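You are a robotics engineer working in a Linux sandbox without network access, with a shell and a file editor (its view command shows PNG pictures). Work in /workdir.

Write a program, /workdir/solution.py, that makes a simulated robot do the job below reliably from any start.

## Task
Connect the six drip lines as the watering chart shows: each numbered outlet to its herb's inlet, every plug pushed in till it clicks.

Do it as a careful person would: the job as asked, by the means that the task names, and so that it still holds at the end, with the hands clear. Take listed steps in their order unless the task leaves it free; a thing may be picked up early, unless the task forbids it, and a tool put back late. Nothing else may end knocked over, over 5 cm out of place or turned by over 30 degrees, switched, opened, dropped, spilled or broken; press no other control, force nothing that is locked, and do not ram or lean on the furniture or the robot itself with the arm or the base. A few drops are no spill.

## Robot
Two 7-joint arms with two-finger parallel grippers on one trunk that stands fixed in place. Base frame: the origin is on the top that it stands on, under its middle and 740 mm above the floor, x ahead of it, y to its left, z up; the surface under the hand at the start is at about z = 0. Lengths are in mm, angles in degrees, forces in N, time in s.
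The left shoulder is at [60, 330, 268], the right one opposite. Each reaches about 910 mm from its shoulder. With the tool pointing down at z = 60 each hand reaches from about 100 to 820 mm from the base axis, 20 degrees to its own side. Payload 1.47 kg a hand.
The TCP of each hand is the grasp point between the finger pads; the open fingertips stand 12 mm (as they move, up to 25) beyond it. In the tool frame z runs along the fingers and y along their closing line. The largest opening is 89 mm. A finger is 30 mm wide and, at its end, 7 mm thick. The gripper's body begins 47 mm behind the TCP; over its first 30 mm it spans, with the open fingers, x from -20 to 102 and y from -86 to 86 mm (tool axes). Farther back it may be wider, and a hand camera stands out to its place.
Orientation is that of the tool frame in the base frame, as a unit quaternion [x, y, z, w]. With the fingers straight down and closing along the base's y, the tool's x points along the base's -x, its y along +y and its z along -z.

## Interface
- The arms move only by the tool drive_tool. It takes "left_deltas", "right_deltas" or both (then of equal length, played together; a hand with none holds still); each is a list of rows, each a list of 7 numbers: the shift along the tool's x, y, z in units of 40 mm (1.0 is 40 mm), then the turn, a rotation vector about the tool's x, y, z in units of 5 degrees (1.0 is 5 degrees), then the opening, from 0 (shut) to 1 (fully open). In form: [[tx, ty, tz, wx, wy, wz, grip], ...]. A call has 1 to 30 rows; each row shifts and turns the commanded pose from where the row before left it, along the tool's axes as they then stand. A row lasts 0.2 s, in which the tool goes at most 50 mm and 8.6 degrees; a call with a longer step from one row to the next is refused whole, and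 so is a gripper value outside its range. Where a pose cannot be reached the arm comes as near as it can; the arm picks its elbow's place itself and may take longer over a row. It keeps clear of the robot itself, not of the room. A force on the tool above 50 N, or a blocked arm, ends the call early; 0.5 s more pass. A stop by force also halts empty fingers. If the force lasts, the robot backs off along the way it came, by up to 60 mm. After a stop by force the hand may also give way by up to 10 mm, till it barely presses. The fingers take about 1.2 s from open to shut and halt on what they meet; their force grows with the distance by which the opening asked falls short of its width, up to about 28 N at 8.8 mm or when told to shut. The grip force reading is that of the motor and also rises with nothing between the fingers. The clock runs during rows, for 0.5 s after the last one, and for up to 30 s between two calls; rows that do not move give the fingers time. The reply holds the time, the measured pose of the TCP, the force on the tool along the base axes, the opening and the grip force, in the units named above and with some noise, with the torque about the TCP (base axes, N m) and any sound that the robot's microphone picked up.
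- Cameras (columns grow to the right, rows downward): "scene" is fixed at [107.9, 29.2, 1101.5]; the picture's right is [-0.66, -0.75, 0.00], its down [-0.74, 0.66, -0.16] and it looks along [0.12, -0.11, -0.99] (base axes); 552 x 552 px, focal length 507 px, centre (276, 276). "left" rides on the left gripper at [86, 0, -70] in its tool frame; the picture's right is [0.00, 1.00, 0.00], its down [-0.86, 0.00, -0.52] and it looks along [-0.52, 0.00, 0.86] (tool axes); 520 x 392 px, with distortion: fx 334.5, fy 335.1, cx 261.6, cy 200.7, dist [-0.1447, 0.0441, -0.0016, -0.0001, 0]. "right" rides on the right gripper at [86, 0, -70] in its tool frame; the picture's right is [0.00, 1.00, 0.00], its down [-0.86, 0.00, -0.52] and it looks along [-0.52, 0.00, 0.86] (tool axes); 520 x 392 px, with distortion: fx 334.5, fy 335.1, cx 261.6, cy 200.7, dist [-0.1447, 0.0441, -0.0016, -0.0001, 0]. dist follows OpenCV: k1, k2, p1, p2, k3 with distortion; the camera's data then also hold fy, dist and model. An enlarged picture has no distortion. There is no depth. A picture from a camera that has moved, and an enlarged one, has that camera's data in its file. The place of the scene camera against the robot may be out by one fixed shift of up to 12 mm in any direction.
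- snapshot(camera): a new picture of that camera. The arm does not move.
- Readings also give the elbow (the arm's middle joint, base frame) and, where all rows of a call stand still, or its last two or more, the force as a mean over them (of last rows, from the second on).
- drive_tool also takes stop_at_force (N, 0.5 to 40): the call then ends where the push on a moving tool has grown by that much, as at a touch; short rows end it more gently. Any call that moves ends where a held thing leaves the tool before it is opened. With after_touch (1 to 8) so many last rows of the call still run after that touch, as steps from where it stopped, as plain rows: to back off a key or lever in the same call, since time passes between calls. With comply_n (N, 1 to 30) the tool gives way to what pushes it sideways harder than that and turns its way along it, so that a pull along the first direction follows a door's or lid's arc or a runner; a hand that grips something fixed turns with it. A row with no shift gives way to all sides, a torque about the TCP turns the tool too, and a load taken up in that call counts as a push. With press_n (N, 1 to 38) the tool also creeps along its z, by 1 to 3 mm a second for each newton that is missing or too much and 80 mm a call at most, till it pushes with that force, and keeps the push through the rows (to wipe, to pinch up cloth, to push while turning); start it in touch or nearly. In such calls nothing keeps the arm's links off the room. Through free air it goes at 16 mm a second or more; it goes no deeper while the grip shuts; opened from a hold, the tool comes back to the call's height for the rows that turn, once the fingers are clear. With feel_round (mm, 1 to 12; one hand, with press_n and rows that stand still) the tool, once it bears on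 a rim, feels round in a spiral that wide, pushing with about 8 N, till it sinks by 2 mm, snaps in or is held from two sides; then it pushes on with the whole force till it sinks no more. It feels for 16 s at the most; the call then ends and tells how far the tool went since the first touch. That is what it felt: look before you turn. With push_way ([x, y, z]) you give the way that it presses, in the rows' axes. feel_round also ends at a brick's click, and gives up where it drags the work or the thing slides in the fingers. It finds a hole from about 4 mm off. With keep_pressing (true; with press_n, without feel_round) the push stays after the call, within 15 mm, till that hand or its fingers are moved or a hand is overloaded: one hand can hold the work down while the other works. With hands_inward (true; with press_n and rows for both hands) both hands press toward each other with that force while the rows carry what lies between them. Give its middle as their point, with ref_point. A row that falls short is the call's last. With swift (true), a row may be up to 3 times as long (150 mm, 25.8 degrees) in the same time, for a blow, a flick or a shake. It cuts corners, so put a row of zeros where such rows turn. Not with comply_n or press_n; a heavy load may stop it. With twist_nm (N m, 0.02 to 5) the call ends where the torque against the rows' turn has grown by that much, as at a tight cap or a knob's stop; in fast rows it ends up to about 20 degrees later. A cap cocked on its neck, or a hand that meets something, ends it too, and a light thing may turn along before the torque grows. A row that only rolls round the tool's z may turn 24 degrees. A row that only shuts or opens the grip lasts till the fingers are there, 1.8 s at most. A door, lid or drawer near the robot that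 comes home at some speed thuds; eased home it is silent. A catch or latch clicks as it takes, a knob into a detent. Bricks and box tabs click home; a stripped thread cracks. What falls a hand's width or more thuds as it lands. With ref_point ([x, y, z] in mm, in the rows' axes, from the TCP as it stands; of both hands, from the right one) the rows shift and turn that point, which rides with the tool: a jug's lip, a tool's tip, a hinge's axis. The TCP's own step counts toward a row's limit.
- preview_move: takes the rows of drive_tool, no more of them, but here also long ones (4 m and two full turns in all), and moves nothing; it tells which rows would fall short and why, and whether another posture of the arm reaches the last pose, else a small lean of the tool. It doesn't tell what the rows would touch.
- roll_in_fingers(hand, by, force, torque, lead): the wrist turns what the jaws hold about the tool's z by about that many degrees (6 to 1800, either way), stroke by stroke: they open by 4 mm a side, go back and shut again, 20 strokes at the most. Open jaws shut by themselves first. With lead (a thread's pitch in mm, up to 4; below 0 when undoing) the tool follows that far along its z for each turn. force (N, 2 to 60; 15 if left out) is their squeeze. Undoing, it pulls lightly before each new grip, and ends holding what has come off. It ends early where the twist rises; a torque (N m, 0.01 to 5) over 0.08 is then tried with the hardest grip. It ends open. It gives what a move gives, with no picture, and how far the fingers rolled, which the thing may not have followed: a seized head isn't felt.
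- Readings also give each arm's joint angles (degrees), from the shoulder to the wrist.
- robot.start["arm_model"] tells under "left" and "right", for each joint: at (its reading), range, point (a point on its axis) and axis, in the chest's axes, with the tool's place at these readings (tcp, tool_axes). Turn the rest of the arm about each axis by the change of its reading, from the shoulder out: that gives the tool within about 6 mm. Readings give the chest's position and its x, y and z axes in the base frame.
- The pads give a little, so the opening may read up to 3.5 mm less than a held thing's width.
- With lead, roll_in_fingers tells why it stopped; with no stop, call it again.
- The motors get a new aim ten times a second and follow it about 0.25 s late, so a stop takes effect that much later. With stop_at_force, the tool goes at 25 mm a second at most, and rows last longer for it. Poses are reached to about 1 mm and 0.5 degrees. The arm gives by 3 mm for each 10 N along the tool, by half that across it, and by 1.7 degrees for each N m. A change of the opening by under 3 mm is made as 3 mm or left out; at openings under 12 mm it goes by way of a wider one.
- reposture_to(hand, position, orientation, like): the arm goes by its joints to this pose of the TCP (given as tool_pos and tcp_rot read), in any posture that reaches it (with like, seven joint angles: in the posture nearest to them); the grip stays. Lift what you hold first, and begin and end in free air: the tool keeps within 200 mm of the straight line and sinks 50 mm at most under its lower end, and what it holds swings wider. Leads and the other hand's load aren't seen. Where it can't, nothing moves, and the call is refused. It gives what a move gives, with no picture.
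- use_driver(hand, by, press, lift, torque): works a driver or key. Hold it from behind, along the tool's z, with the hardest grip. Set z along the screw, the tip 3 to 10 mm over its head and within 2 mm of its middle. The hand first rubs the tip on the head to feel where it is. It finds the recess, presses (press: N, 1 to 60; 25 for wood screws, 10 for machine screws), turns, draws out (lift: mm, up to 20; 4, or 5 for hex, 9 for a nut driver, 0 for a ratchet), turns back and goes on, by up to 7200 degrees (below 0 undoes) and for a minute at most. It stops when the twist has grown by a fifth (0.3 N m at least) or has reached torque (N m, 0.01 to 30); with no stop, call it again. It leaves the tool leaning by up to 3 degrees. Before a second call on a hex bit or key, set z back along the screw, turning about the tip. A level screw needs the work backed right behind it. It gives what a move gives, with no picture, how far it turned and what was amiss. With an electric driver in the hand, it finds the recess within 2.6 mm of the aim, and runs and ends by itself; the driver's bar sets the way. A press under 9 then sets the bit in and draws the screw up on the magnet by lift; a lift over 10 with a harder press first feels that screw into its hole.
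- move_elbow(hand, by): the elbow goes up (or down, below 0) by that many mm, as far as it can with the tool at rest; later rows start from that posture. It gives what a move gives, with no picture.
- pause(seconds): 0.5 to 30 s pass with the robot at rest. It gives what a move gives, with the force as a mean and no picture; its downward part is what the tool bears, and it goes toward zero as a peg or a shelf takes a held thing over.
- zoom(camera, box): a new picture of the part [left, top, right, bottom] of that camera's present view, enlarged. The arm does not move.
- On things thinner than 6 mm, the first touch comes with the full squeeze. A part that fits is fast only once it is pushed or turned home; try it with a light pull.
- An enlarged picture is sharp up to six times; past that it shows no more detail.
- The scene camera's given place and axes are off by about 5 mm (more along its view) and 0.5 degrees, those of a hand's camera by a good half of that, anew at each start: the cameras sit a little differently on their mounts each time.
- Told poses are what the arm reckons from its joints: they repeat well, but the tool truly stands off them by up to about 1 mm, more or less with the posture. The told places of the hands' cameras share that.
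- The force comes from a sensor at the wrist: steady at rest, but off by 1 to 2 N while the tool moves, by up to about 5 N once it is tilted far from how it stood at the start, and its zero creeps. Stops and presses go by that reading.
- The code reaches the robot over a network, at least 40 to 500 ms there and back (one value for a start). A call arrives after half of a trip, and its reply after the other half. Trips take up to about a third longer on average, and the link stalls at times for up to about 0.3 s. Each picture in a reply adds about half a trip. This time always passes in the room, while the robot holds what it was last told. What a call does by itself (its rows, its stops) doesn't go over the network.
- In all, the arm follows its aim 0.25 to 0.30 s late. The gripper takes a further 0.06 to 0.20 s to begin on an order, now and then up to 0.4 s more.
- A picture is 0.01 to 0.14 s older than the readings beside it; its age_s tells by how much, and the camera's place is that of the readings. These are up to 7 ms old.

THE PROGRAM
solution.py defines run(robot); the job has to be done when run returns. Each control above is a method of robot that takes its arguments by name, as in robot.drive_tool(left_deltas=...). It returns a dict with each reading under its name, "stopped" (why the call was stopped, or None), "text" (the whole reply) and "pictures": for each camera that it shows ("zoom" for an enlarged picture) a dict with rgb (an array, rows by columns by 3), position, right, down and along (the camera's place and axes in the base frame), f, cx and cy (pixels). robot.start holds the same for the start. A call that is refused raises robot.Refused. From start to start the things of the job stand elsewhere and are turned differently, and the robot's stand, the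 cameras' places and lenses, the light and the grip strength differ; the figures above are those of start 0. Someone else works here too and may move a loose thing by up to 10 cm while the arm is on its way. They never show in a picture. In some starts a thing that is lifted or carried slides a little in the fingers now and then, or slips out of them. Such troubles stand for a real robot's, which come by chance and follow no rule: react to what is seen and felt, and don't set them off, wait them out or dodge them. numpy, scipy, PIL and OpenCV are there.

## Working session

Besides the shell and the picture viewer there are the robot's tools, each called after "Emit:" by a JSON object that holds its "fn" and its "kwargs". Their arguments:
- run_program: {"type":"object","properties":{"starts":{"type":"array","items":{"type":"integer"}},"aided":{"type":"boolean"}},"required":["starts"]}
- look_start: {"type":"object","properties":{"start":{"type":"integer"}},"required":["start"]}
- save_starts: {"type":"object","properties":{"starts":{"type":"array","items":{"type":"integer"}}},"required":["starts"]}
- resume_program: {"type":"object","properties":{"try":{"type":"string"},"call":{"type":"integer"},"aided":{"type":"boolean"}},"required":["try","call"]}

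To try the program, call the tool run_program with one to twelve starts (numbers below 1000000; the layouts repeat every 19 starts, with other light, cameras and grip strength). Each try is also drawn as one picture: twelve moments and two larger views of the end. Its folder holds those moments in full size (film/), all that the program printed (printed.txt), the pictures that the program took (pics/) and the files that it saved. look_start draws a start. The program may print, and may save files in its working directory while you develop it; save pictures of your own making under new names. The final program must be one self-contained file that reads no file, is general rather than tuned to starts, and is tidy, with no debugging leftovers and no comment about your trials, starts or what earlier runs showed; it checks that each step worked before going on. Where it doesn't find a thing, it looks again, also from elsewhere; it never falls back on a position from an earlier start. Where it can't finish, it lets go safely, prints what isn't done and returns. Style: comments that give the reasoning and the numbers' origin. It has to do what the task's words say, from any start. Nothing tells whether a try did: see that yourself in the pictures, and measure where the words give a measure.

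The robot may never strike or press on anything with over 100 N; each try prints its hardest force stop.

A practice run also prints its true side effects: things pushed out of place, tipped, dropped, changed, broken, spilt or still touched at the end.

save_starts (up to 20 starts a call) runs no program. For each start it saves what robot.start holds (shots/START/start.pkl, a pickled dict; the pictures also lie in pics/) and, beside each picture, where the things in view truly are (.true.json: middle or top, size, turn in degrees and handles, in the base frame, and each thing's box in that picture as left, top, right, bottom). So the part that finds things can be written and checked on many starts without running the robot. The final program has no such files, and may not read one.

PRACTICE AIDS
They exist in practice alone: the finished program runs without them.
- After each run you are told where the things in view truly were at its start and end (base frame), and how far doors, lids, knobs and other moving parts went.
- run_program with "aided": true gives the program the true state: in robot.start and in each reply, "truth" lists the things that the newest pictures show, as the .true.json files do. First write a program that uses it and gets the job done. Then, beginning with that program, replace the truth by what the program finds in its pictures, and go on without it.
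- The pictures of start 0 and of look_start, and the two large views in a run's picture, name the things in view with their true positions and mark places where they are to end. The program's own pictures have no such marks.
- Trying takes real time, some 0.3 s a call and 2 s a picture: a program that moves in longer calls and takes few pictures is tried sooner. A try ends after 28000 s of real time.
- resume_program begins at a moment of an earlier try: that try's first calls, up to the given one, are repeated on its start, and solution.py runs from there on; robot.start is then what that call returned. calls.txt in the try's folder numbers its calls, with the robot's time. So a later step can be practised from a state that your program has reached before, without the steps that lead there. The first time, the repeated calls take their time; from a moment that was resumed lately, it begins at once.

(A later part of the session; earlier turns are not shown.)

View /workdir/pics/a.png

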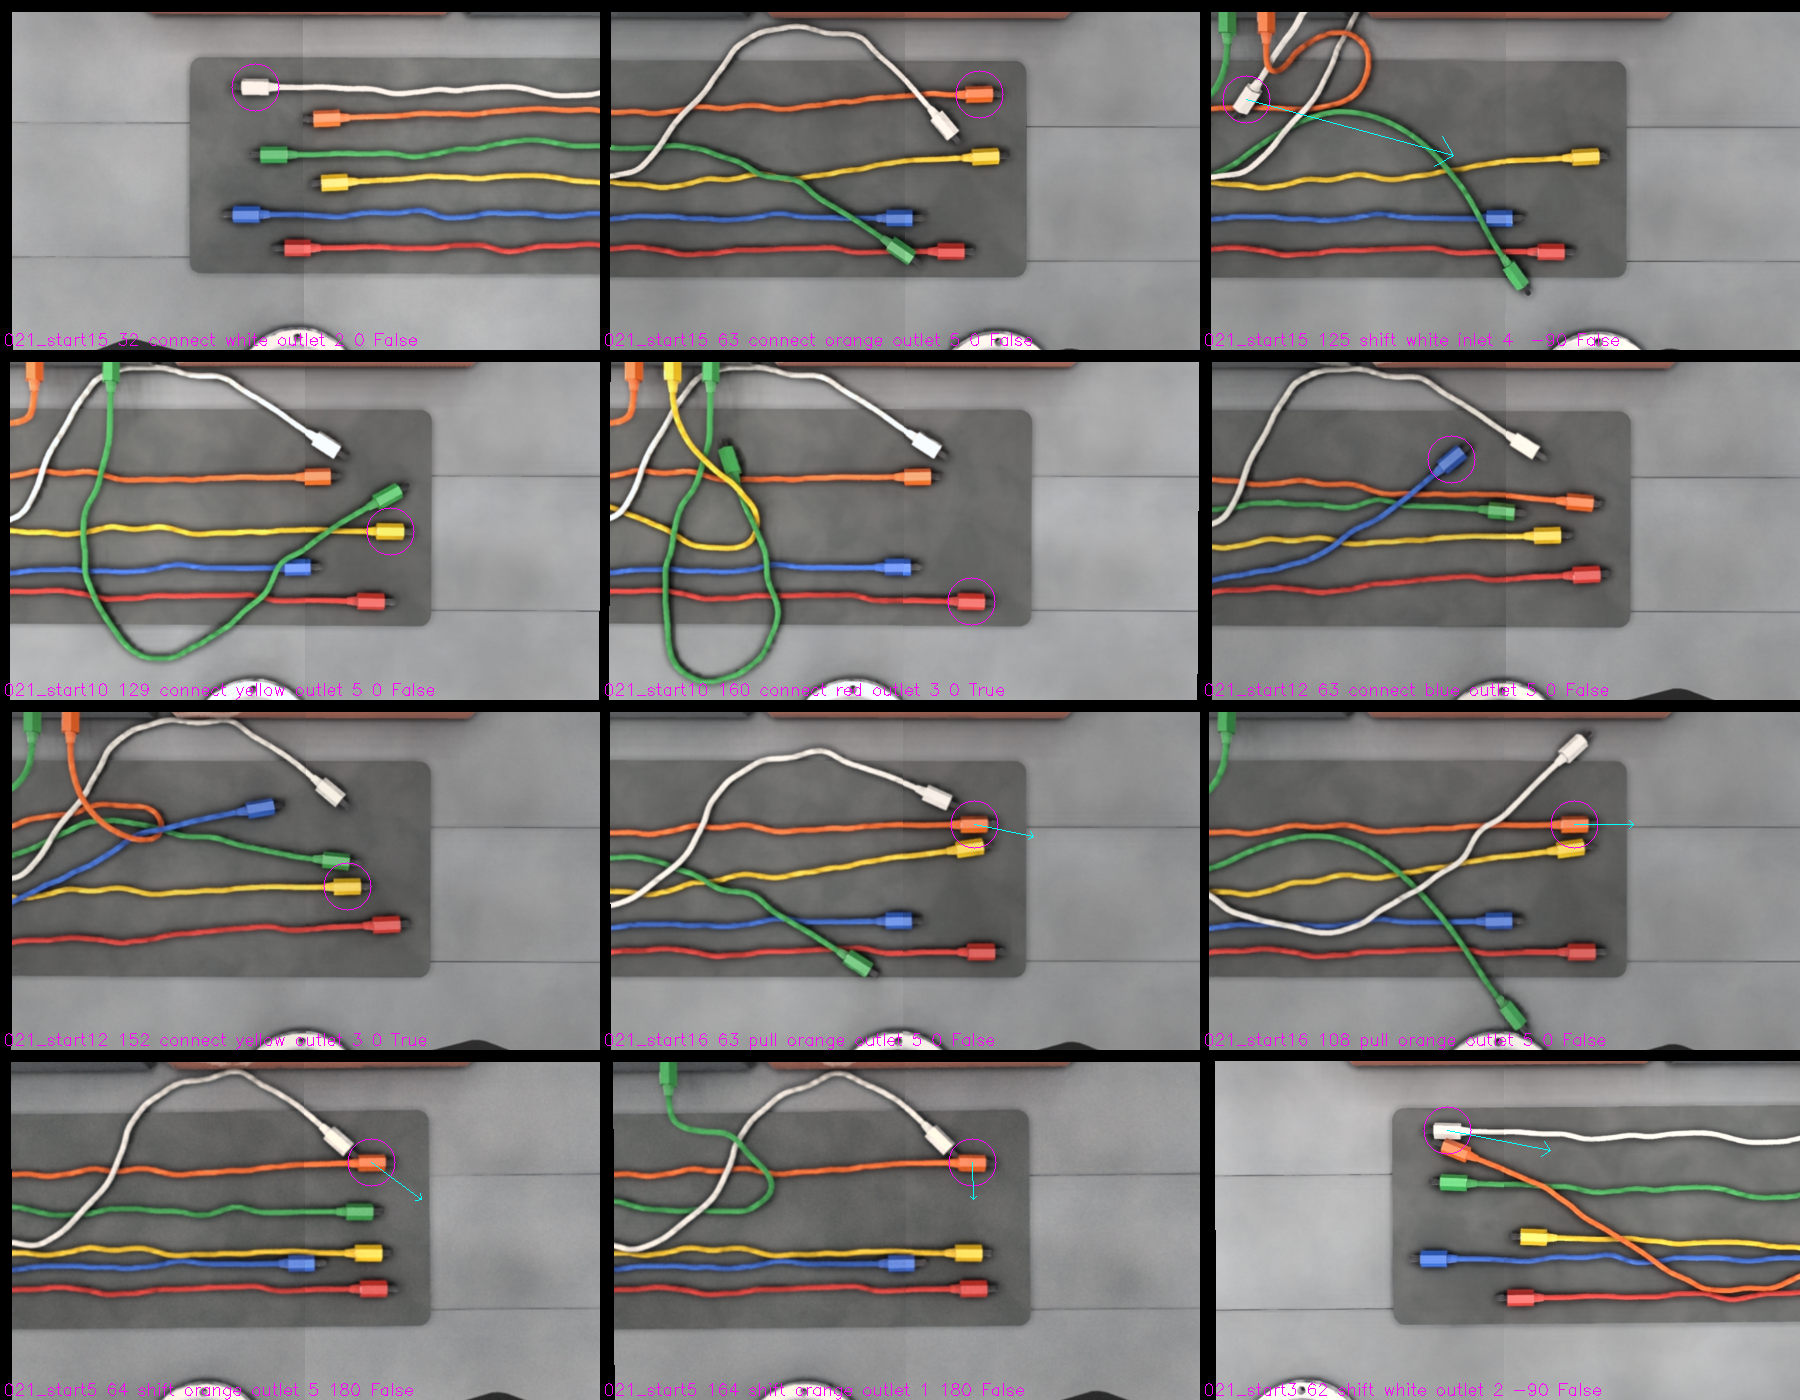

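```bash
cd /workdir && ls && wc -l src/*.py && cat src/a_head.py src/b_geom.py src/c_motion.py
```

```text
dev
pics
runs
shots
solution.py
src
src_016
src_017
src_019
src_021
start0
   70 src/a_head.py
  100 src/b_geom.py
  238 src/c_motion.py
   58 src/d_fit.py
  197 src/e_rig.py
  240 src/f_plug.py
  283 src/g_work.py
  409 src/h_job.py
 1595 total
import contextlib
import itertools
from dataclasses import dataclass, replace

import cv2
import numpy as np
from scipy import ndimage
from scipy.optimize import linear_sum_assignment
from scipy.spatial.transform import Rotation

UP = np.array([0.0, 0.0, 1.0])

# The gripper (data sheet, and its outline as the hand camera sees it; tool axes).
FULL_OPENING = 88.8
FINGER_REACH = 25.0        # from the TCP to the tips when nearly shut
HEEL = np.array([14.4, 0.0, FINGER_REACH])         # the tips' corner on the camera's side
HAND_CORNERS = np.array([  # what stands out when nearly shut: tips, knuckles, camera, a box in front
    [x, y * side, z] for side in (1, -1) for x, y, z in
    ((-15, 17, 25), (15, 17, 25), (-20, 62, -50), (20, 62, -50), (110, 25, -60), (-55, 15, -77))])
FINGER_EDGES = np.array([  # of one open finger: pad's far side, pad's end, tip, back
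    [[-14.4, 44.4, 7.0], [-14.4, 44.4, -16.0]],
    [[-10.0, 44.4, 10.7], [11.0, 44.4, 10.7]],
    [[13.2, 47.5, 12.6], [13.2, 51.5, 12.6]],
    [[13.2, 53.4, 9.0], [13.2, 53.4, -2.0]]])

# The arms (from their joint model). The keys tell whether the wrist is folded under.
WRIST = 247.0              # from the TCP back to the wrist
REACH = {False: (208, 715), True: (120, 555)}      # of the wrist from the arm's foot, hand low
# The middle of the last joint's working range. The outer inlets need it past its stop at -175
# degrees; within 400 mm of its foot the arm makes up for that by swinging its elbow.
MID_TWIST = {False: -48, True: 0}
PARKED = {False: np.array([17, -54, -20, 138, -16, 94, -86]), True: np.array([46, -30, -40, 120, 161, -83, 102])}
HALF_FOLDED = np.array([25, -50, -25, 135, 75, 0, 0])      # wrist straight, hand about level
LANE, LANE_HEIGHT = 240.0, 200.0                   # hands travel so far before the feet and so high

# A plug, measured in close pictures: a hexagonal body, a nose before it, a boot behind.
BODY_HALF = 13.0
BODY_RADIUS = 8.08         # to a corner; 14 mm across the flats
NOSE = 12.0
BOOT, BOOT_RADIUS = 10.0, 4.5
LINE_RADIUS = 3.0
HUES = {"red": 357, "orange": 18, "yellow": 49, "green": 132, "blue": 222}
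COLOURS = (*HUES, "white")

# A socket: a dark hole with a thin white rim, inside a brass ring (radii).
RIM, RING_INNER, RING_OUTER = 3.6, 5.7, 8.2

# How a plug is held. The hand leans back, or the box on its front would meet the plants before
# the plug is home. It leans no more than that, since the fingers' heels stand on the mat and
# their pads must still reach below the body's widest edge. The body stands 8 mm proud of them.
TILT = 7.0
PLAY = 4.8                                         # by so much the fingers open wider than the body
MAT = 2.0                                          # the mat's thickness
LYING = MAT + 7.0                                  # height of a lying plug's axis
CARRY = 62.0                                       # and of a carried one: above the seated plugs
LINE_OPENING = 13.0
TANGLE = 180.0             # up to so far to each side of the outlets, the lines that are plugged in lie in loops

# Plugging in.
STAGING = 70.0             # so far short of its seat a held plug can be turned freely
STAND_OFF = 14.0           # from here the camera sees the whole ring above the nose
CATCH = 8.7                # how deep the nose is when it bears on the catch with 10 N
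HARDEST_PUSH = 40.0        # N; plugs take up to about 35, and the arm stops at 50
GIVE = np.array([0.5, 0.2, 0.2])                   # mm per N that the arm yields, along the base's axes


class Setback(Exception):
    """A step did not work. The job looks again and tries another way."""


# ---------------------------------------------------------------- geometry

def unit(v):
    v = np.asarray(v, float)
    return v / np.maximum(np.linalg.norm(v, axis=-1, keepdims=True), 1e-9)


def heading(yaw):
    """The level direction at an angle from the base's x."""
    return np.array([np.cos(np.radians(yaw)), np.sin(np.radians(yaw)), 0.0])


def yaw_of(v):
    return float(np.degrees(np.arctan2(v[1], v[0])))


def wrap(angle):
    return (angle + 180.0) % 360.0 - 180.0


def at_height(p, z):
    return np.array([p[0], p[1], z], float)


def about_z(angle):
    return Rotation.from_euler("z", angle, degrees=True).as_matrix()


def attitude(yaw, tilt=0.0, roll=0.0):
    """Tool axes with the fingers down and the camera looking along yaw.

    Tilt swings the fingertips forward, roll swings them to the left.
    """
    turn = Rotation.from_euler("ZXY", [yaw, roll, -tilt], degrees=True)
    return turn.as_matrix() @ np.diag([-1.0, 1.0, -1.0])


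def turn_between(a, b):
    """Rotation vector in degrees, in the axes a, that turns a into b."""
    return Rotation.from_matrix(a.T @ b).as_rotvec(degrees=True)


def between(start, end, step, turn):
    """Poses along the straight way from start (left out) to end."""
    (p, a), (q, b) = start, end
    w = turn_between(a, b)
    n = int(np.ceil(max(np.linalg.norm(q - p) / step, np.linalg.norm(w) / turn, 1)))
    return [(p + (q - p) * t, a @ Rotation.from_rotvec(w * t, degrees=True).as_matrix())
            for t in np.arange(1, n + 1) / n]


def sample(image, uv):
    """Bilinear values of an image at pixel places of any shape (..., 2)."""
    rows = np.ascontiguousarray(uv, np.float32).reshape(len(uv), -1, 2)
    values = [cv2.remap(image, rows[i:i + 30000], None, cv2.INTER_LINEAR, borderMode=cv2.BORDER_REPLICATE)
              for i in range(0, len(rows), 30000)]      # OpenCV takes under 2^15 rows at once
    return np.concatenate(values).reshape(uv.shape[:-1] + image.shape[2:])


class View:
    """A picture together with the camera that took it."""

    def __init__(self, picture, shift=0.0):
        self.rgb = np.asarray(picture["rgb"], np.float32)
        self.eye = np.asarray(picture["position"], float) + shift
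        self.axes = np.array([picture[k] for k in ("right", "down", "along")], float).T
        self.focal = np.array([picture["f"], picture.get("fy", picture["f"])], float)
        self.centre = np.array([picture["cx"], picture["cy"]], float)
        self.dist = np.asarray(picture.get("dist", np.zeros(5)), float)
        self.size = np.array(self.rgb.shape[1::-1])

    def project(self, points):
        c = (np.asarray(points, float) - self.eye) @ self.axes
        # The lens polynomial folds back far outside the picture, hence the clip.
        n = np.clip(c[..., :2] / np.maximum(c[..., 2:], 1.0), -1.5, 1.5)
        if self.dist.any():
            k1, k2, p1, p2, k3 = self.dist
            x, y = n[..., 0], n[..., 1]
            r = x * x + y * y
            n = np.stack([x * k + 2 * p1 * x * y + p2 * (r + 2 * x * x),
                          y * k + 2 * p2 * x * y + p1 * (r + 2 * y * y)], -1)
        return n * self.focal + self.centre

    def sees(self, points, margin=1.0):
        uv = self.project(points)
        return ((uv >= margin) & (uv <= self.size - 1 - margin)).all(-1)

    def aside(self, point):
        """How many pixels to the side of the picture's middle a point lies."""
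        return abs(self.project(point)[0] - self.centre[0])

    def onto(self, point, z):
        """Where the line of sight through a point meets the height z."""
        return self.eye + (point - self.eye) * (z - self.eye[2]) / (point[2] - self.eye[2])

    def colours(self, points):
        return sample(self.rgb, self.project(points))


# ------------------------------------------------------------------ motion

class Link:
    """The robot, its newest readings and what it has heard, shared by both hands."""

    def __init__(self, robot):
        self.robot = robot
        self.state = dict(robot.start)
        self.sounds = ""

    def call(self, control, **arguments):
        try:
            reply = getattr(self.robot, control)(**arguments)
        except self.robot.Refused as refusal:
            raise Setback(f"{control} was refused: {refusal}") from None
        if "left_tool_pos" in reply:
            self.state = reply
        self.sounds += str(reply.get("heard") or "")
        if reply.get('heard'): print('heard', reply['heard'])  #DBG
        return reply


class Hand:
    """One arm with its gripper and camera, driven in base coordinates.

    With the wrist in its usual posture the elbow cannot bend enough for plugs
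    near the arm's foot. With the wrist folded under it can, but the reach is
    shorter. So the posture is chosen anew for each plug.
    """

    def __init__(self, link, name):
        self.link, self.name = link, name
        self.side = 1 if name == "left" else -1
        start = link.robot.start
        self.model = start["arm_model"][name]
        self.chest = np.array(start["chest position"]), np.array(start["chest axes"]).T
        self.foot = at_height(self.chest[0] + self.chest[1] @ self.model["point"][0], 0)
        self.parking = self.pose_at(PARKED[False])
        self.asked = self.opening
        self.mount_error = np.zeros(3)
        # The camera's model in the tool's frame, to aim pictures before they are taken.
        self.camera = self.snapshot()
        position, axes = self.pose
        self.camera.eye = (self.camera.eye - position) @ axes
        self.camera.axes = axes.T @ self.camera.axes

    def reading(self, name):
        return np.array(self.link.state[f"{self.name}_{name}"], float)

    @property
    def position(self):
        return self.reading("tool_pos")

    @property
    def axes(self):
        return Rotation.from_quat(self.reading("tcp_rot")).as_matrix()

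    @property
    def pose(self):
        return self.position, self.axes

    @property
    def joints(self):
        return self.reading("joint angles")

    @property
    def opening(self):
        return float(self.reading("opening"))

    @property
    def force(self):
        return self.reading("ft_force")

    @property
    def folded(self):
        return bool(abs(self.joints[4]) > 90 and self.joints[5] < 0)

    def rows(self, way):
        grip = float(np.clip(self.asked / FULL_OPENING, 0, 1))
        return [np.round([*((q - p) @ a / 40), *(turn_between(a, b) / 5), grip], 6).tolist()
                for (p, a), (q, b) in zip(way, way[1:])]

    def drive(self, *poses, step=35.0, turn=8.0, rest=0, **options):
        """Go straight through poses in rows of at most step and turn. True unless stopped."""
        way = [self.pose]
        for pose in poses:
            way += between(way[-1], pose, step, turn)
        rows = self.rows(way + way[-1:] * rest)
        for i in range(0, len(rows), 30):
            if self.link.call("drive_tool", **{f"{self.name}_deltas": rows[i:i + 30]}, **options)["stopped"]:
                return False
        return True

    def reaches(self, *poses):
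        way = [self.pose]
        for pose in poses:
            way += self.sweep(way[-1], pose)
        reply = self.link.call("preview_move", **{f"{self.name}_deltas": self.rows(way)})
        if "fall short" in reply["text"]: print(reply["text"], self.joints)  #DBG
        return "fall short" not in reply["text"]

    def shift(self, by, **options):
        return self.drive((self.position + by, self.axes), **options)

    def is_at(self, pose, slack=1):
        return (np.linalg.norm(pose[0] - self.position) < 4 * slack
                and np.linalg.norm(turn_between(self.axes, pose[1])) < 2 * slack)

    def move(self, *poses, slack=1, **options):
        """Like drive, but the last pose has to be reached; the arm gets a second go at it."""
        if self.drive(*poses, **options) and not self.is_at(poses[-1]):
            self.drive(poses[-1], **options)
        if not self.is_at(poses[-1], slack):
            raise Setback(self.link.state["stopped"] or f"the {self.name} arm fell short")

    def set_opening(self, opening):
        self.asked = opening
        return self.drive(rest=1)

    def arm_line(self, pose):
        """From the arm's foot to under its wrist."""
        return at_height(pose[0] - WRIST * pose[1][:, 2] - self.foot, 0)

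    def twist(self, pose, folded, near=None):
        """The last joint's angle at a pose with the elbow up, counted within half a turn of near.

        With that joint at 0 the camera looks toward the arm's foot, or about away
        from it if the wrist is folded.
        """
        near = MID_TWIST[folded] if near is None else near
        yaw = yaw_of(pose[1][:, 1]) - 90 - yaw_of(self.arm_line(pose))
        return near + wrap(self.side * yaw + (20 if folded else -180) - near)

    def turning(self, start, goal, folded, twist=None):
        """The change of yaw from start to goal, taken the way round that keeps the last joint off its stop."""
        return (wrap(yaw_of(self.arm_line(goal)) - yaw_of(self.arm_line(start)))
                + self.side * (self.twist(goal, folded) - self.twist(start, folded, twist)))

    def sweep(self, start, goal, twist=None):
        """Poses that lead from start to goal, less than half a turn apart."""
        angle = self.turning(start, goal, self.folded, twist)
        parts = int(abs(angle) // 150) + 1
        return [(start[0] + (goal[0] - start[0]) * t, about_z(angle * t) @ start[1])
                for t in np.arange(1, parts) / parts] + [goal]

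    def effort(self, start, goal, folded):
        """A cost for carrying something from start to goal in one posture; infinite if it is out of reach."""
        spans = [np.linalg.norm(self.arm_line(pose)) for pose in (start, goal)]
        twists = [self.twist(pose, folded) for pose in (start, goal)]
        near, far = REACH[folded]
        if not all(near < span < (far if abs(twist) < 170 else 400) for span, twist in zip(spans, twists)):
            return np.inf
        # The other arm stands in the way from about 200 mm beyond the middle, and round its foot.
        if self.side * start[0][1] < -200 or np.linalg.norm(start[0] - self.foot * [1, -1, 1]) < 220:
            return np.inf
        # Looking at the start takes some more twist, and the hand must keep off the arm's own foot.
        outline = start[0] + HAND_CORNERS @ start[1].T - self.foot
        if abs(twists[0] - MID_TWIST[folded]) > 162 or np.linalg.norm(outline[:, :2], axis=1).min() < 72:
            return np.inf
        return abs(self.turning(start, goal, folded)) / 90 + spans[0] / 60 + spans[1] / 200 + folded

    def travel(self, goal):
        """Bring the empty hand about to a pose, by way of the free lane between the arms' feet and the rig."""
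        if self.is_at(goal):
            return
        here, axes = self.pose
        height = max(LANE_HEIGHT, min(here[2], goal[0][2]))
        enter, leave = (np.array([self.foot[0] + LANE, here[1] + t * (goal[0][1] - here[1]), height])
                        for t in (0.15, 0.85))
        self.move((at_height(here, max(here[2], 100)), axes), (enter, axes),
                  *self.sweep((enter, axes), (leave, goal[1]), self.joints[6]), goal, step=45.0, slack=6)

    def pose_at(self, joints):
        position, axes = np.array(self.model["tcp"]), np.array(self.model["tool_axes"]).T
        for i in reversed(range(7)):
            turn = Rotation.from_rotvec(unit(self.model["axis"][i]) * (joints[i] - self.model["at"][i]), True)
            position = turn.apply(position - self.model["point"][i]) + self.model["point"][i]
            axes = turn.as_matrix() @ axes
        return self.chest[0] + self.chest[1] @ position, self.chest[1] @ axes

    def hop(self, joints):
        """Go to a posture by joints, in stages so short that the hand cannot stray on its way."""
        stages = int(np.abs(joints - self.joints).max() // 50) + 1
        for stage in np.linspace(self.joints, joints, stages + 1)[1:]:
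            position, axes = self.pose_at(stage)
            # The robot's search for a way is a matter of chance, so a refusal is not final.
            for _ in range(5):
                with contextlib.suppress(Setback):
                    self.link.call("reposture_to", hand=self.name, position=position.tolist(), like=stage.tolist(),
                                   orientation=Rotation.from_matrix(axes).as_quat().tolist())
                    break
            print('   hop', self.name, stage.round(), self.joints.round(), self.position.round(), _)  #DBG
            if not self.is_at((position, axes), 2):
                raise Setback(f"the {self.name} arm did not change its posture")

    def settle(self, folded):
        """Take a known posture if the wrist has to be turned over or the elbow has wandered off.

        This is done high above the mat, where the swinging hand meets nothing.
        """
        if folded == self.folded and abs(self.joints[2]) < 90 and self.reading("elbow")[2] > 420:
            return
        print('settle', self.name, folded, self.joints, self.reading('elbow'))  #DBG
        self.travel(self.parking)
        if abs(self.joints[2]) > 90:
            # The shoulder has turned over. With the upper arm upright its first and third
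            # joint are in line, and can be unwound against each other with the hand at rest.
            upright = PARKED[self.folded] * [1, 0, 1, 0, 1, 1, 1] + [0, 0, 0, 85, 0, 0, 0]
            wound = np.array([1, 0, -1, 0, 0, 0, 0])
            self.hop(upright + wound * ((self.joints - upright) @ wound) / 2)
            self.hop(upright)
        self.hop(PARKED[self.folded])
        if folded != self.folded:
            self.hop(HALF_FOLDED)
            self.hop(PARKED[folded])

    def pose_for_eye(self, eye, axes):
        """The tool pose that puts the camera at eye."""
        return np.asarray(eye, float) - axes @ self.camera.eye, axes

    def snapshot(self):
        picture = self.link.call("snapshot", camera=self.name)["pictures"][self.name]
        return View(picture, self.axes @ self.mount_error)

    def zoom(self, points, around=0.0):
        """An enlarged picture of the points and of so many mm around them."""
        local = (np.reshape(points, (-1, 3)) - self.position) @ self.axes - self.mount_error
        size = self.camera.size
        uv = np.clip(self.camera.project(local), 0, size)
        rim = around * self.camera.focal / np.linalg.norm(local - self.camera.eye, axis=1).min()
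        low, high = np.maximum(uv.min(0) - rim, 0), np.minimum(uv.max(0) + rim, size)
        span = size * np.clip(((high - low) / size).max(), 1 / 6, 1)
        corner = np.clip((low + high - span) / 2, 0, size - span)
        box = [int(round(v)) for v in (*corner, *(corner + span))]
        picture = self.link.call("zoom", camera=self.name, box=box)["pictures"]["zoom"]
        return View(picture, self.axes @ self.mount_error)
```

```bash
cd /workdir && cat src/f_plug.py
```

```text
# ------------------------------------------------------------ plugs and lines

@dataclass(eq=False)
class Plug:
    colour: str
    centre: np.ndarray
    axis: np.ndarray               # toward the nose
    roll: float = 0.0              # 0 with a flat side down
    clarity: float = 0.0           # how well the pictures bear this pose out

    @property
    def yaw(self):
        return yaw_of(self.axis)

    @property
    def pitch(self):
        return float(np.degrees(np.arcsin(self.axis[2])))

    @property
    def tip(self):
        return self.centre + (BODY_HALF + NOSE) * self.axis

    def is_near(self, other, within):
        return self.colour == other.colour and np.linalg.norm(self.centre - other.centre) < within

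    def carried(self, before, after):
        """This plug after the tool that holds it went from one pose to another."""
        turn = after[1] @ before[1].T
        return replace(self, centre=after[0] + turn @ (self.centre - before[0]), axis=turn @ self.axis)


def disc(radius):
    return cv2.getStructuringElement(cv2.MORPH_ELLIPSE, (2 * radius + 1, 2 * radius + 1))


def balanced(rgb):
    """The picture without its colour cast, taking the mat, table and fingers as grey."""
    pixels = rgb.reshape(-1, 3)
    top = pixels.max(1)
    grey = pixels[(pixels.min(1) > 0.7 * top) & (top > 30) & (top < 245)]
    return rgb / np.median(grey / grey.mean(1, keepdims=True), 0) if len(grey) else rgb


class Plan:
    """Pictures from one place, redrawn as seen from above in squares of 1 mm, with a mask for each colour.

    The boxes, from x = front on, are left out: the planters have nearly the orange line's colour.
    White is sought a little farther, since that line lies next to them and may get pushed up to them.
    """

    def __init__(self, views, low, high, z, front):
        self.view, self.z = views[0], z
        self.corner = np.round(low[:2])
        x, y = np.meshgrid(np.arange(self.corner[0], high[0]), np.arange(self.corner[1], high[1]))
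        self.points = np.stack([x, y, np.full_like(x, z)], -1)
        seen = np.array([view.sees(self.points) for view in views])
        beyond = x - self.view.onto(front * heading(0), z)[0]
        self.seen = seen.any(0) & (beyond < 6)
        rgb = balanced(np.choose(seen.argmax(0)[..., None],
                                 [sample(blur(view.rgb, 0.6), view.project(self.points)) for view in views]))
        self.rgb = rgb  #DBG
        hue, purity, light = cv2.split(cv2.cvtColor(rgb, cv2.COLOR_RGB2HSV))
        nearest = np.argmin([np.abs(wrap(hue - h)) for h in HUES.values()], 0)
        chroma = purity * light
        vivid = (purity > 0.2) & (chroma > np.maximum(28, 0.4 * cv2.dilate(chroma, np.ones((5, 5))))) & (beyond < 0)
        masks = {}
        for i, colour in enumerate(HUES):
            mask = vivid & (nearest == i)
            # A glint bleaches a plug's top face: light gaps in a colour belong to it.
            closed = cv2.morphologyEx(np.uint8(mask), cv2.MORPH_CLOSE, np.ones((9, 9))) > 0
            masks[colour] = mask | (closed & ~vivid & (light > blur(light, 3)))
        self.masks = {colour: np.float32(mask & self.seen) for colour, mask in masks.items()}
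        # White is what is narrow and clearly lighter than the ground around it. This mask is
        # graded, or a strip of light table would break up into pieces that look like plugs.
        pale = np.uint8(np.clip(rgb.min(2), 0, 255))
        ground = np.maximum(cv2.morphologyEx(blur(pale, 1.5), cv2.MORPH_OPEN, np.ones((25, 25))),
                            cv2.medianBlur(pale, 51))
        whiteness = np.interp((pale - ground) / np.maximum(255 - ground, 40), [0.18, 0.45], [0, 1])
        self.masks["white"] = np.float32(whiteness * (self.seen & (purity < 0.2) & ~np.any(list(masks.values()), 0)))
        self.taken = np.max(list(self.masks.values()), 0).round()

    def others(self, colour):
        return self.taken - self.masks[colour].round()

    def at(self, image, points):
        return sample(image, points[..., :2] - self.corner)

    def share(self, mask, centres, axes, along, aside):
        """How much of a grid of points, laid out about each centre and axis, lies in the mask."""
        a, b = (np.ravel(v)[:, None] for v in np.meshgrid(along, aside))
        axes = np.reshape(axes, (-1, 1, 3))
        return self.at(mask, np.reshape(centres, (-1, 1, 3)) + a * axes + b * np.cross(UP, axes)).mean(1)

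    def plugs(self, colour):
        """Thick pieces of one colour that end on one side and go on thinly on the other."""
        # Where another line parts this colour it may be hiding it, which counts for a good half.
        closed = cv2.morphologyEx(self.masks[colour], cv2.MORPH_CLOSE, disc(8))
        mask = np.maximum(self.masks[colour], 0.6 * closed * cv2.dilate(self.others(colour), disc(2)))
        thick = cv2.distanceTransform(np.uint8(mask.round()), cv2.DIST_L2, 3)
        spots = self.points[(thick > 5) & (thick < 13) & (thick > cv2.dilate(thick, np.ones((5, 5))) - 1)]
        if not len(spots):
            return []
        ways = np.array([heading(yaw) for yaw in range(0, 360, 8)])
        centres, axes = np.repeat(spots, len(ways), 0), np.tile(ways, (len(spots), 1))
        soft = blur(mask, 1.0)

        def share(along, aside):
            return self.share(soft, centres, axes, along, aside)

        fit = (share([-11, -6, 0, 6, 11], [-5.5, 0, 5.5]) + 0.5 * share([-17, -21, -25], [0]) - 0.5
               - 0.6 * share([17, 21, 25], [-3, 0, 3]) - 0.4 * share([-17, -21, -25], [-7.5, 7.5])
               - 0.4 * share([-9, 0, 9], [-12, 12]))
        found = []
        while fit.max() > 0.5:
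            best = fit.argmax()
            found.append(Plug(colour, centres[best], axes[best], clarity=float(fit[best])))
            fit[np.linalg.norm(centres - centres[best], axis=1) < 24] = 0
        return found

    def obstacle(self, soles, plug, plugs):
        """How tall the thing is that the fingers' soles would land on beside one of the plugs; 0 if there is none."""
        heights = 2 * LINE_RADIUS * (self.at(self.taken, soles) > 0.7)
        for other in plugs:
            along, aside, _ = ((soles - other.centre) @ about_z(other.yaw)).T
            body = (np.abs(along + 2) < BODY_HALF + 5) & (np.abs(aside) < BODY_RADIUS + 4)
            # The dark nose is in no mask.
            nose = (np.abs(along - BODY_HALF - NOSE / 2) < NOSE / 2) & (np.abs(aside) < 2.5)
            heights[nose | body & (self.at(self.masks[other.colour], soles) > 0.7)] = 14 * (other is not plug)
        return np.percentile(heights * (MAT + heights > soles[:, 2]), 97)

    def cover(self, plug, length):
        """How far back from its tip, within that length, a plug is crossed by other lines; 0 if it is not."""
        back = np.arange(1, length)
        return back[self.at(self.others(plug.colour), plug.tip - back[:, None] * plug.axis) > 0.5].max(initial=0)

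    def follow(self, colour, start, farthest, gap=10):
        """How far along its line from start each square of a colour is, over gaps where other lines cross it.

        Infinite off the line and beyond farthest.
        """
        own = self.masks[colour].round()
        line = cv2.dilate(own, disc(gap // 2))
        reached = line * (np.linalg.norm(self.points[..., :2] - start[:2], axis=-1) < 6)
        distance = np.zeros_like(own)
        for _ in range(0, farthest, 3):
            distance += 3 * (reached == 0)
            reached = line * cv2.dilate(reached, disc(3))
        return np.where(own * reached > 0, distance, np.inf)

    def end_of(self, distance):
        """The last point of a line as it was followed."""
        found = np.isfinite(distance)
        return self.points.reshape(-1, 3)[np.where(found, distance, -1).argmax()]

    def burden(self, plug, plugs):
        """The one of the plugs whose loose end lies across this plug's line, and would be scooped up with it."""
        bare = self.follow(plug.colour, plug.centre, 210, gap=2)
        if not ((bare > 200) & np.isfinite(bare)).any():
            crossing = np.linalg.norm(self.points - self.end_of(bare), axis=-1) < 8
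            for other in plugs:
                if other.colour != plug.colour and self.follow(other.colour, other.centre, 180)[crossing].min() < 180:
                    return other
        return None

    def holds_on_line(self, plug, start, farthest):
        """Where the fingers fit round a plug's line, not far along it from start: (place, way to start), best first."""
        own, distance = self.masks[plug.colour].round(), self.follow(plug.colour, start, farthest + 20)
        # Spread a little to the sides, so that it can be read next to the line too.
        distance = ndimage.minimum_filter(np.minimum(distance, farthest + 20), 9)
        # The fingers, 30 mm wide, have to come down behind the boot.
        behind = np.linalg.norm(self.points - plug.centre, axis=-1) > BODY_HALF + BOOT + 20
        spots = self.points[(blur(own, 1.5) > 0.85) & behind & (distance <= farthest)]
        if not len(spots):
            return []
        ways = np.array([heading(yaw) for yaw in range(0, 180, 6)])
        centres, axes = np.repeat(spots, len(ways), 0), np.tile(ways, (len(spots), 1))
        straight = self.share(blur(own, 1.5), centres, axes, np.arange(-15, 16, 3), [-1.5, 1.5])
        blocked = self.share(self.taken, centres, axes, np.arange(-18, 19, 3), np.outer([1, -1], [7, 11, 14.5]))
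        axes *= np.where(self.at(distance, centres + 9 * axes) > self.at(distance, centres - 9 * axes), -1, 1)[:, None]
        cost = self.at(distance, centres) / 200 - straight + 10 * blocked
        return [(centres[i], axes[i]) for i in np.argsort(cost) if straight[i] > 0.7 and blocked[i] < 0.01]


def prism(poses):
    """Corners (n, 2 ends, 6, 3) and face normals (n, 8, 3) of plug bodies at (x, y, z, yaw, pitch, roll)."""
    frames = Rotation.from_euler("ZYX", poses[:, 3:] * [1, -1, 1], degrees=True).as_matrix()
    angles = np.radians(np.arange(0, 360, 30))
    spokes = np.stack([0 * angles, np.cos(angles), np.sin(angles)], 1)
    ends = np.array([[-1.0, 0, 0], [1.0, 0, 0]])
    corners = BODY_HALF * ends[:, None] + BODY_RADIUS * spokes[::2]
    return (poses[:, None, None, :3] + np.einsum("nij,ekj->neki", frames, corners),
            np.einsum("nij,kj->nki", frames, np.vstack([spokes[1::2], ends])))


def edge_match(view, image, gap, tint, poses):
    """How well the edges of bodies at these poses lie on edges in the picture, with the tint inside."""
    k = np.arange(6)
    # Each of the 18 edges as its two corners and the two faces that meet in it.
    first, second = np.r_[k, k, k + 6], np.r_[k + 6, (k + 1) % 6, (k + 1) % 6 + 6]
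    face_a, face_b = np.r_[k, k, k], np.r_[(k - 1) % 6, 0 * k + 6, 0 * k + 7]
    corners, normals = prism(poses)
    corners = corners.reshape(-1, 12, 3)
    facing = (normals * unit(view.eye - corners[:, np.r_[k, 0, 6]])).sum(-1)
    # Faces fade out as they turn away, so that the score has no jumps.
    shown = np.clip(0.5 + 4 * facing, 0, 1)
    a, b = shown[:, face_a], shown[:, face_b]
    step, length = across(view, image, corners[:, first], corners[:, second], poses[:, None, :3], gap, 5)
    edge = np.maximum(a, b) * np.arcsinh(np.linalg.norm(step, axis=-1) / 10)
    outline = np.abs(a - b) * np.arcsinh(np.maximum(step @ tint, 0) / 10)
    return (length * (edge + outline)).sum(1) / (length * np.maximum(a, b)).sum(1)


def fit_plug(views, plug, spread):
    """The plug's pose in the pictures, sought within about spread (mm and degrees) of the given one."""
    tint = np.full(3, 1 / 3)
    if plug.colour in HUES:
        tint = unit(np.cos(np.radians(HUES[plug.colour] - np.array([0, 120, 240]))))
    guess, spread = np.array([*plug.centre, plug.yaw, plug.pitch, plug.roll]), np.array(spread, float)
    scales = [view.focal[0] / np.linalg.norm(plug.centre - view.eye) for view in views]
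    # The body looks the same every 60 degrees, so two rolls cover all where the roll is open.
    fits = [(guess + [0, 0, 0, 0, 0, roll], 0) for roll in (0, 30) if roll < 3 * spread[5]]
    # From blurred to sharp (mm).
    for gap, reach in ((1.4, 1.0), (0.6, 0.5), (0.22, 0.2)):
        images = [blur(view.rgb, max(0.8 * gap * scale, 0.6)) for view, scale in zip(views, scales)]

        def score(poses):
            match = [edge_match(view, image, max(gap * scale, 0.8), tint, poses)
                     for view, image, scale in zip(views, images, scales)]
            off = np.abs(poses - guess) / spread
            # A blurred picture says little about depth and pitch: there the guess counts for more.
            return np.mean(match, 0) - 0.02 * gap ** 2 * (off[:, :5] ** 2).sum(1) - np.maximum(off - 3, 0).sum(1)

        fits = [search(score, pose, spread * reach, rounds=6, count=240) for pose, _ in fits]
        if reach == 1.0:
            fits.append((guess, 0))    # in case that the blurred picture misled
    pose, clarity = max(fits, key=lambda fit: fit[1])
    axis = np.cos(np.radians(pose[4])) * heading(pose[3]) + np.sin(np.radians(pose[4])) * UP
    return replace(plug, centre=pose[:3], axis=axis, roll=(pose[5] + 30) % 60 - 30, clarity=clarity)
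```

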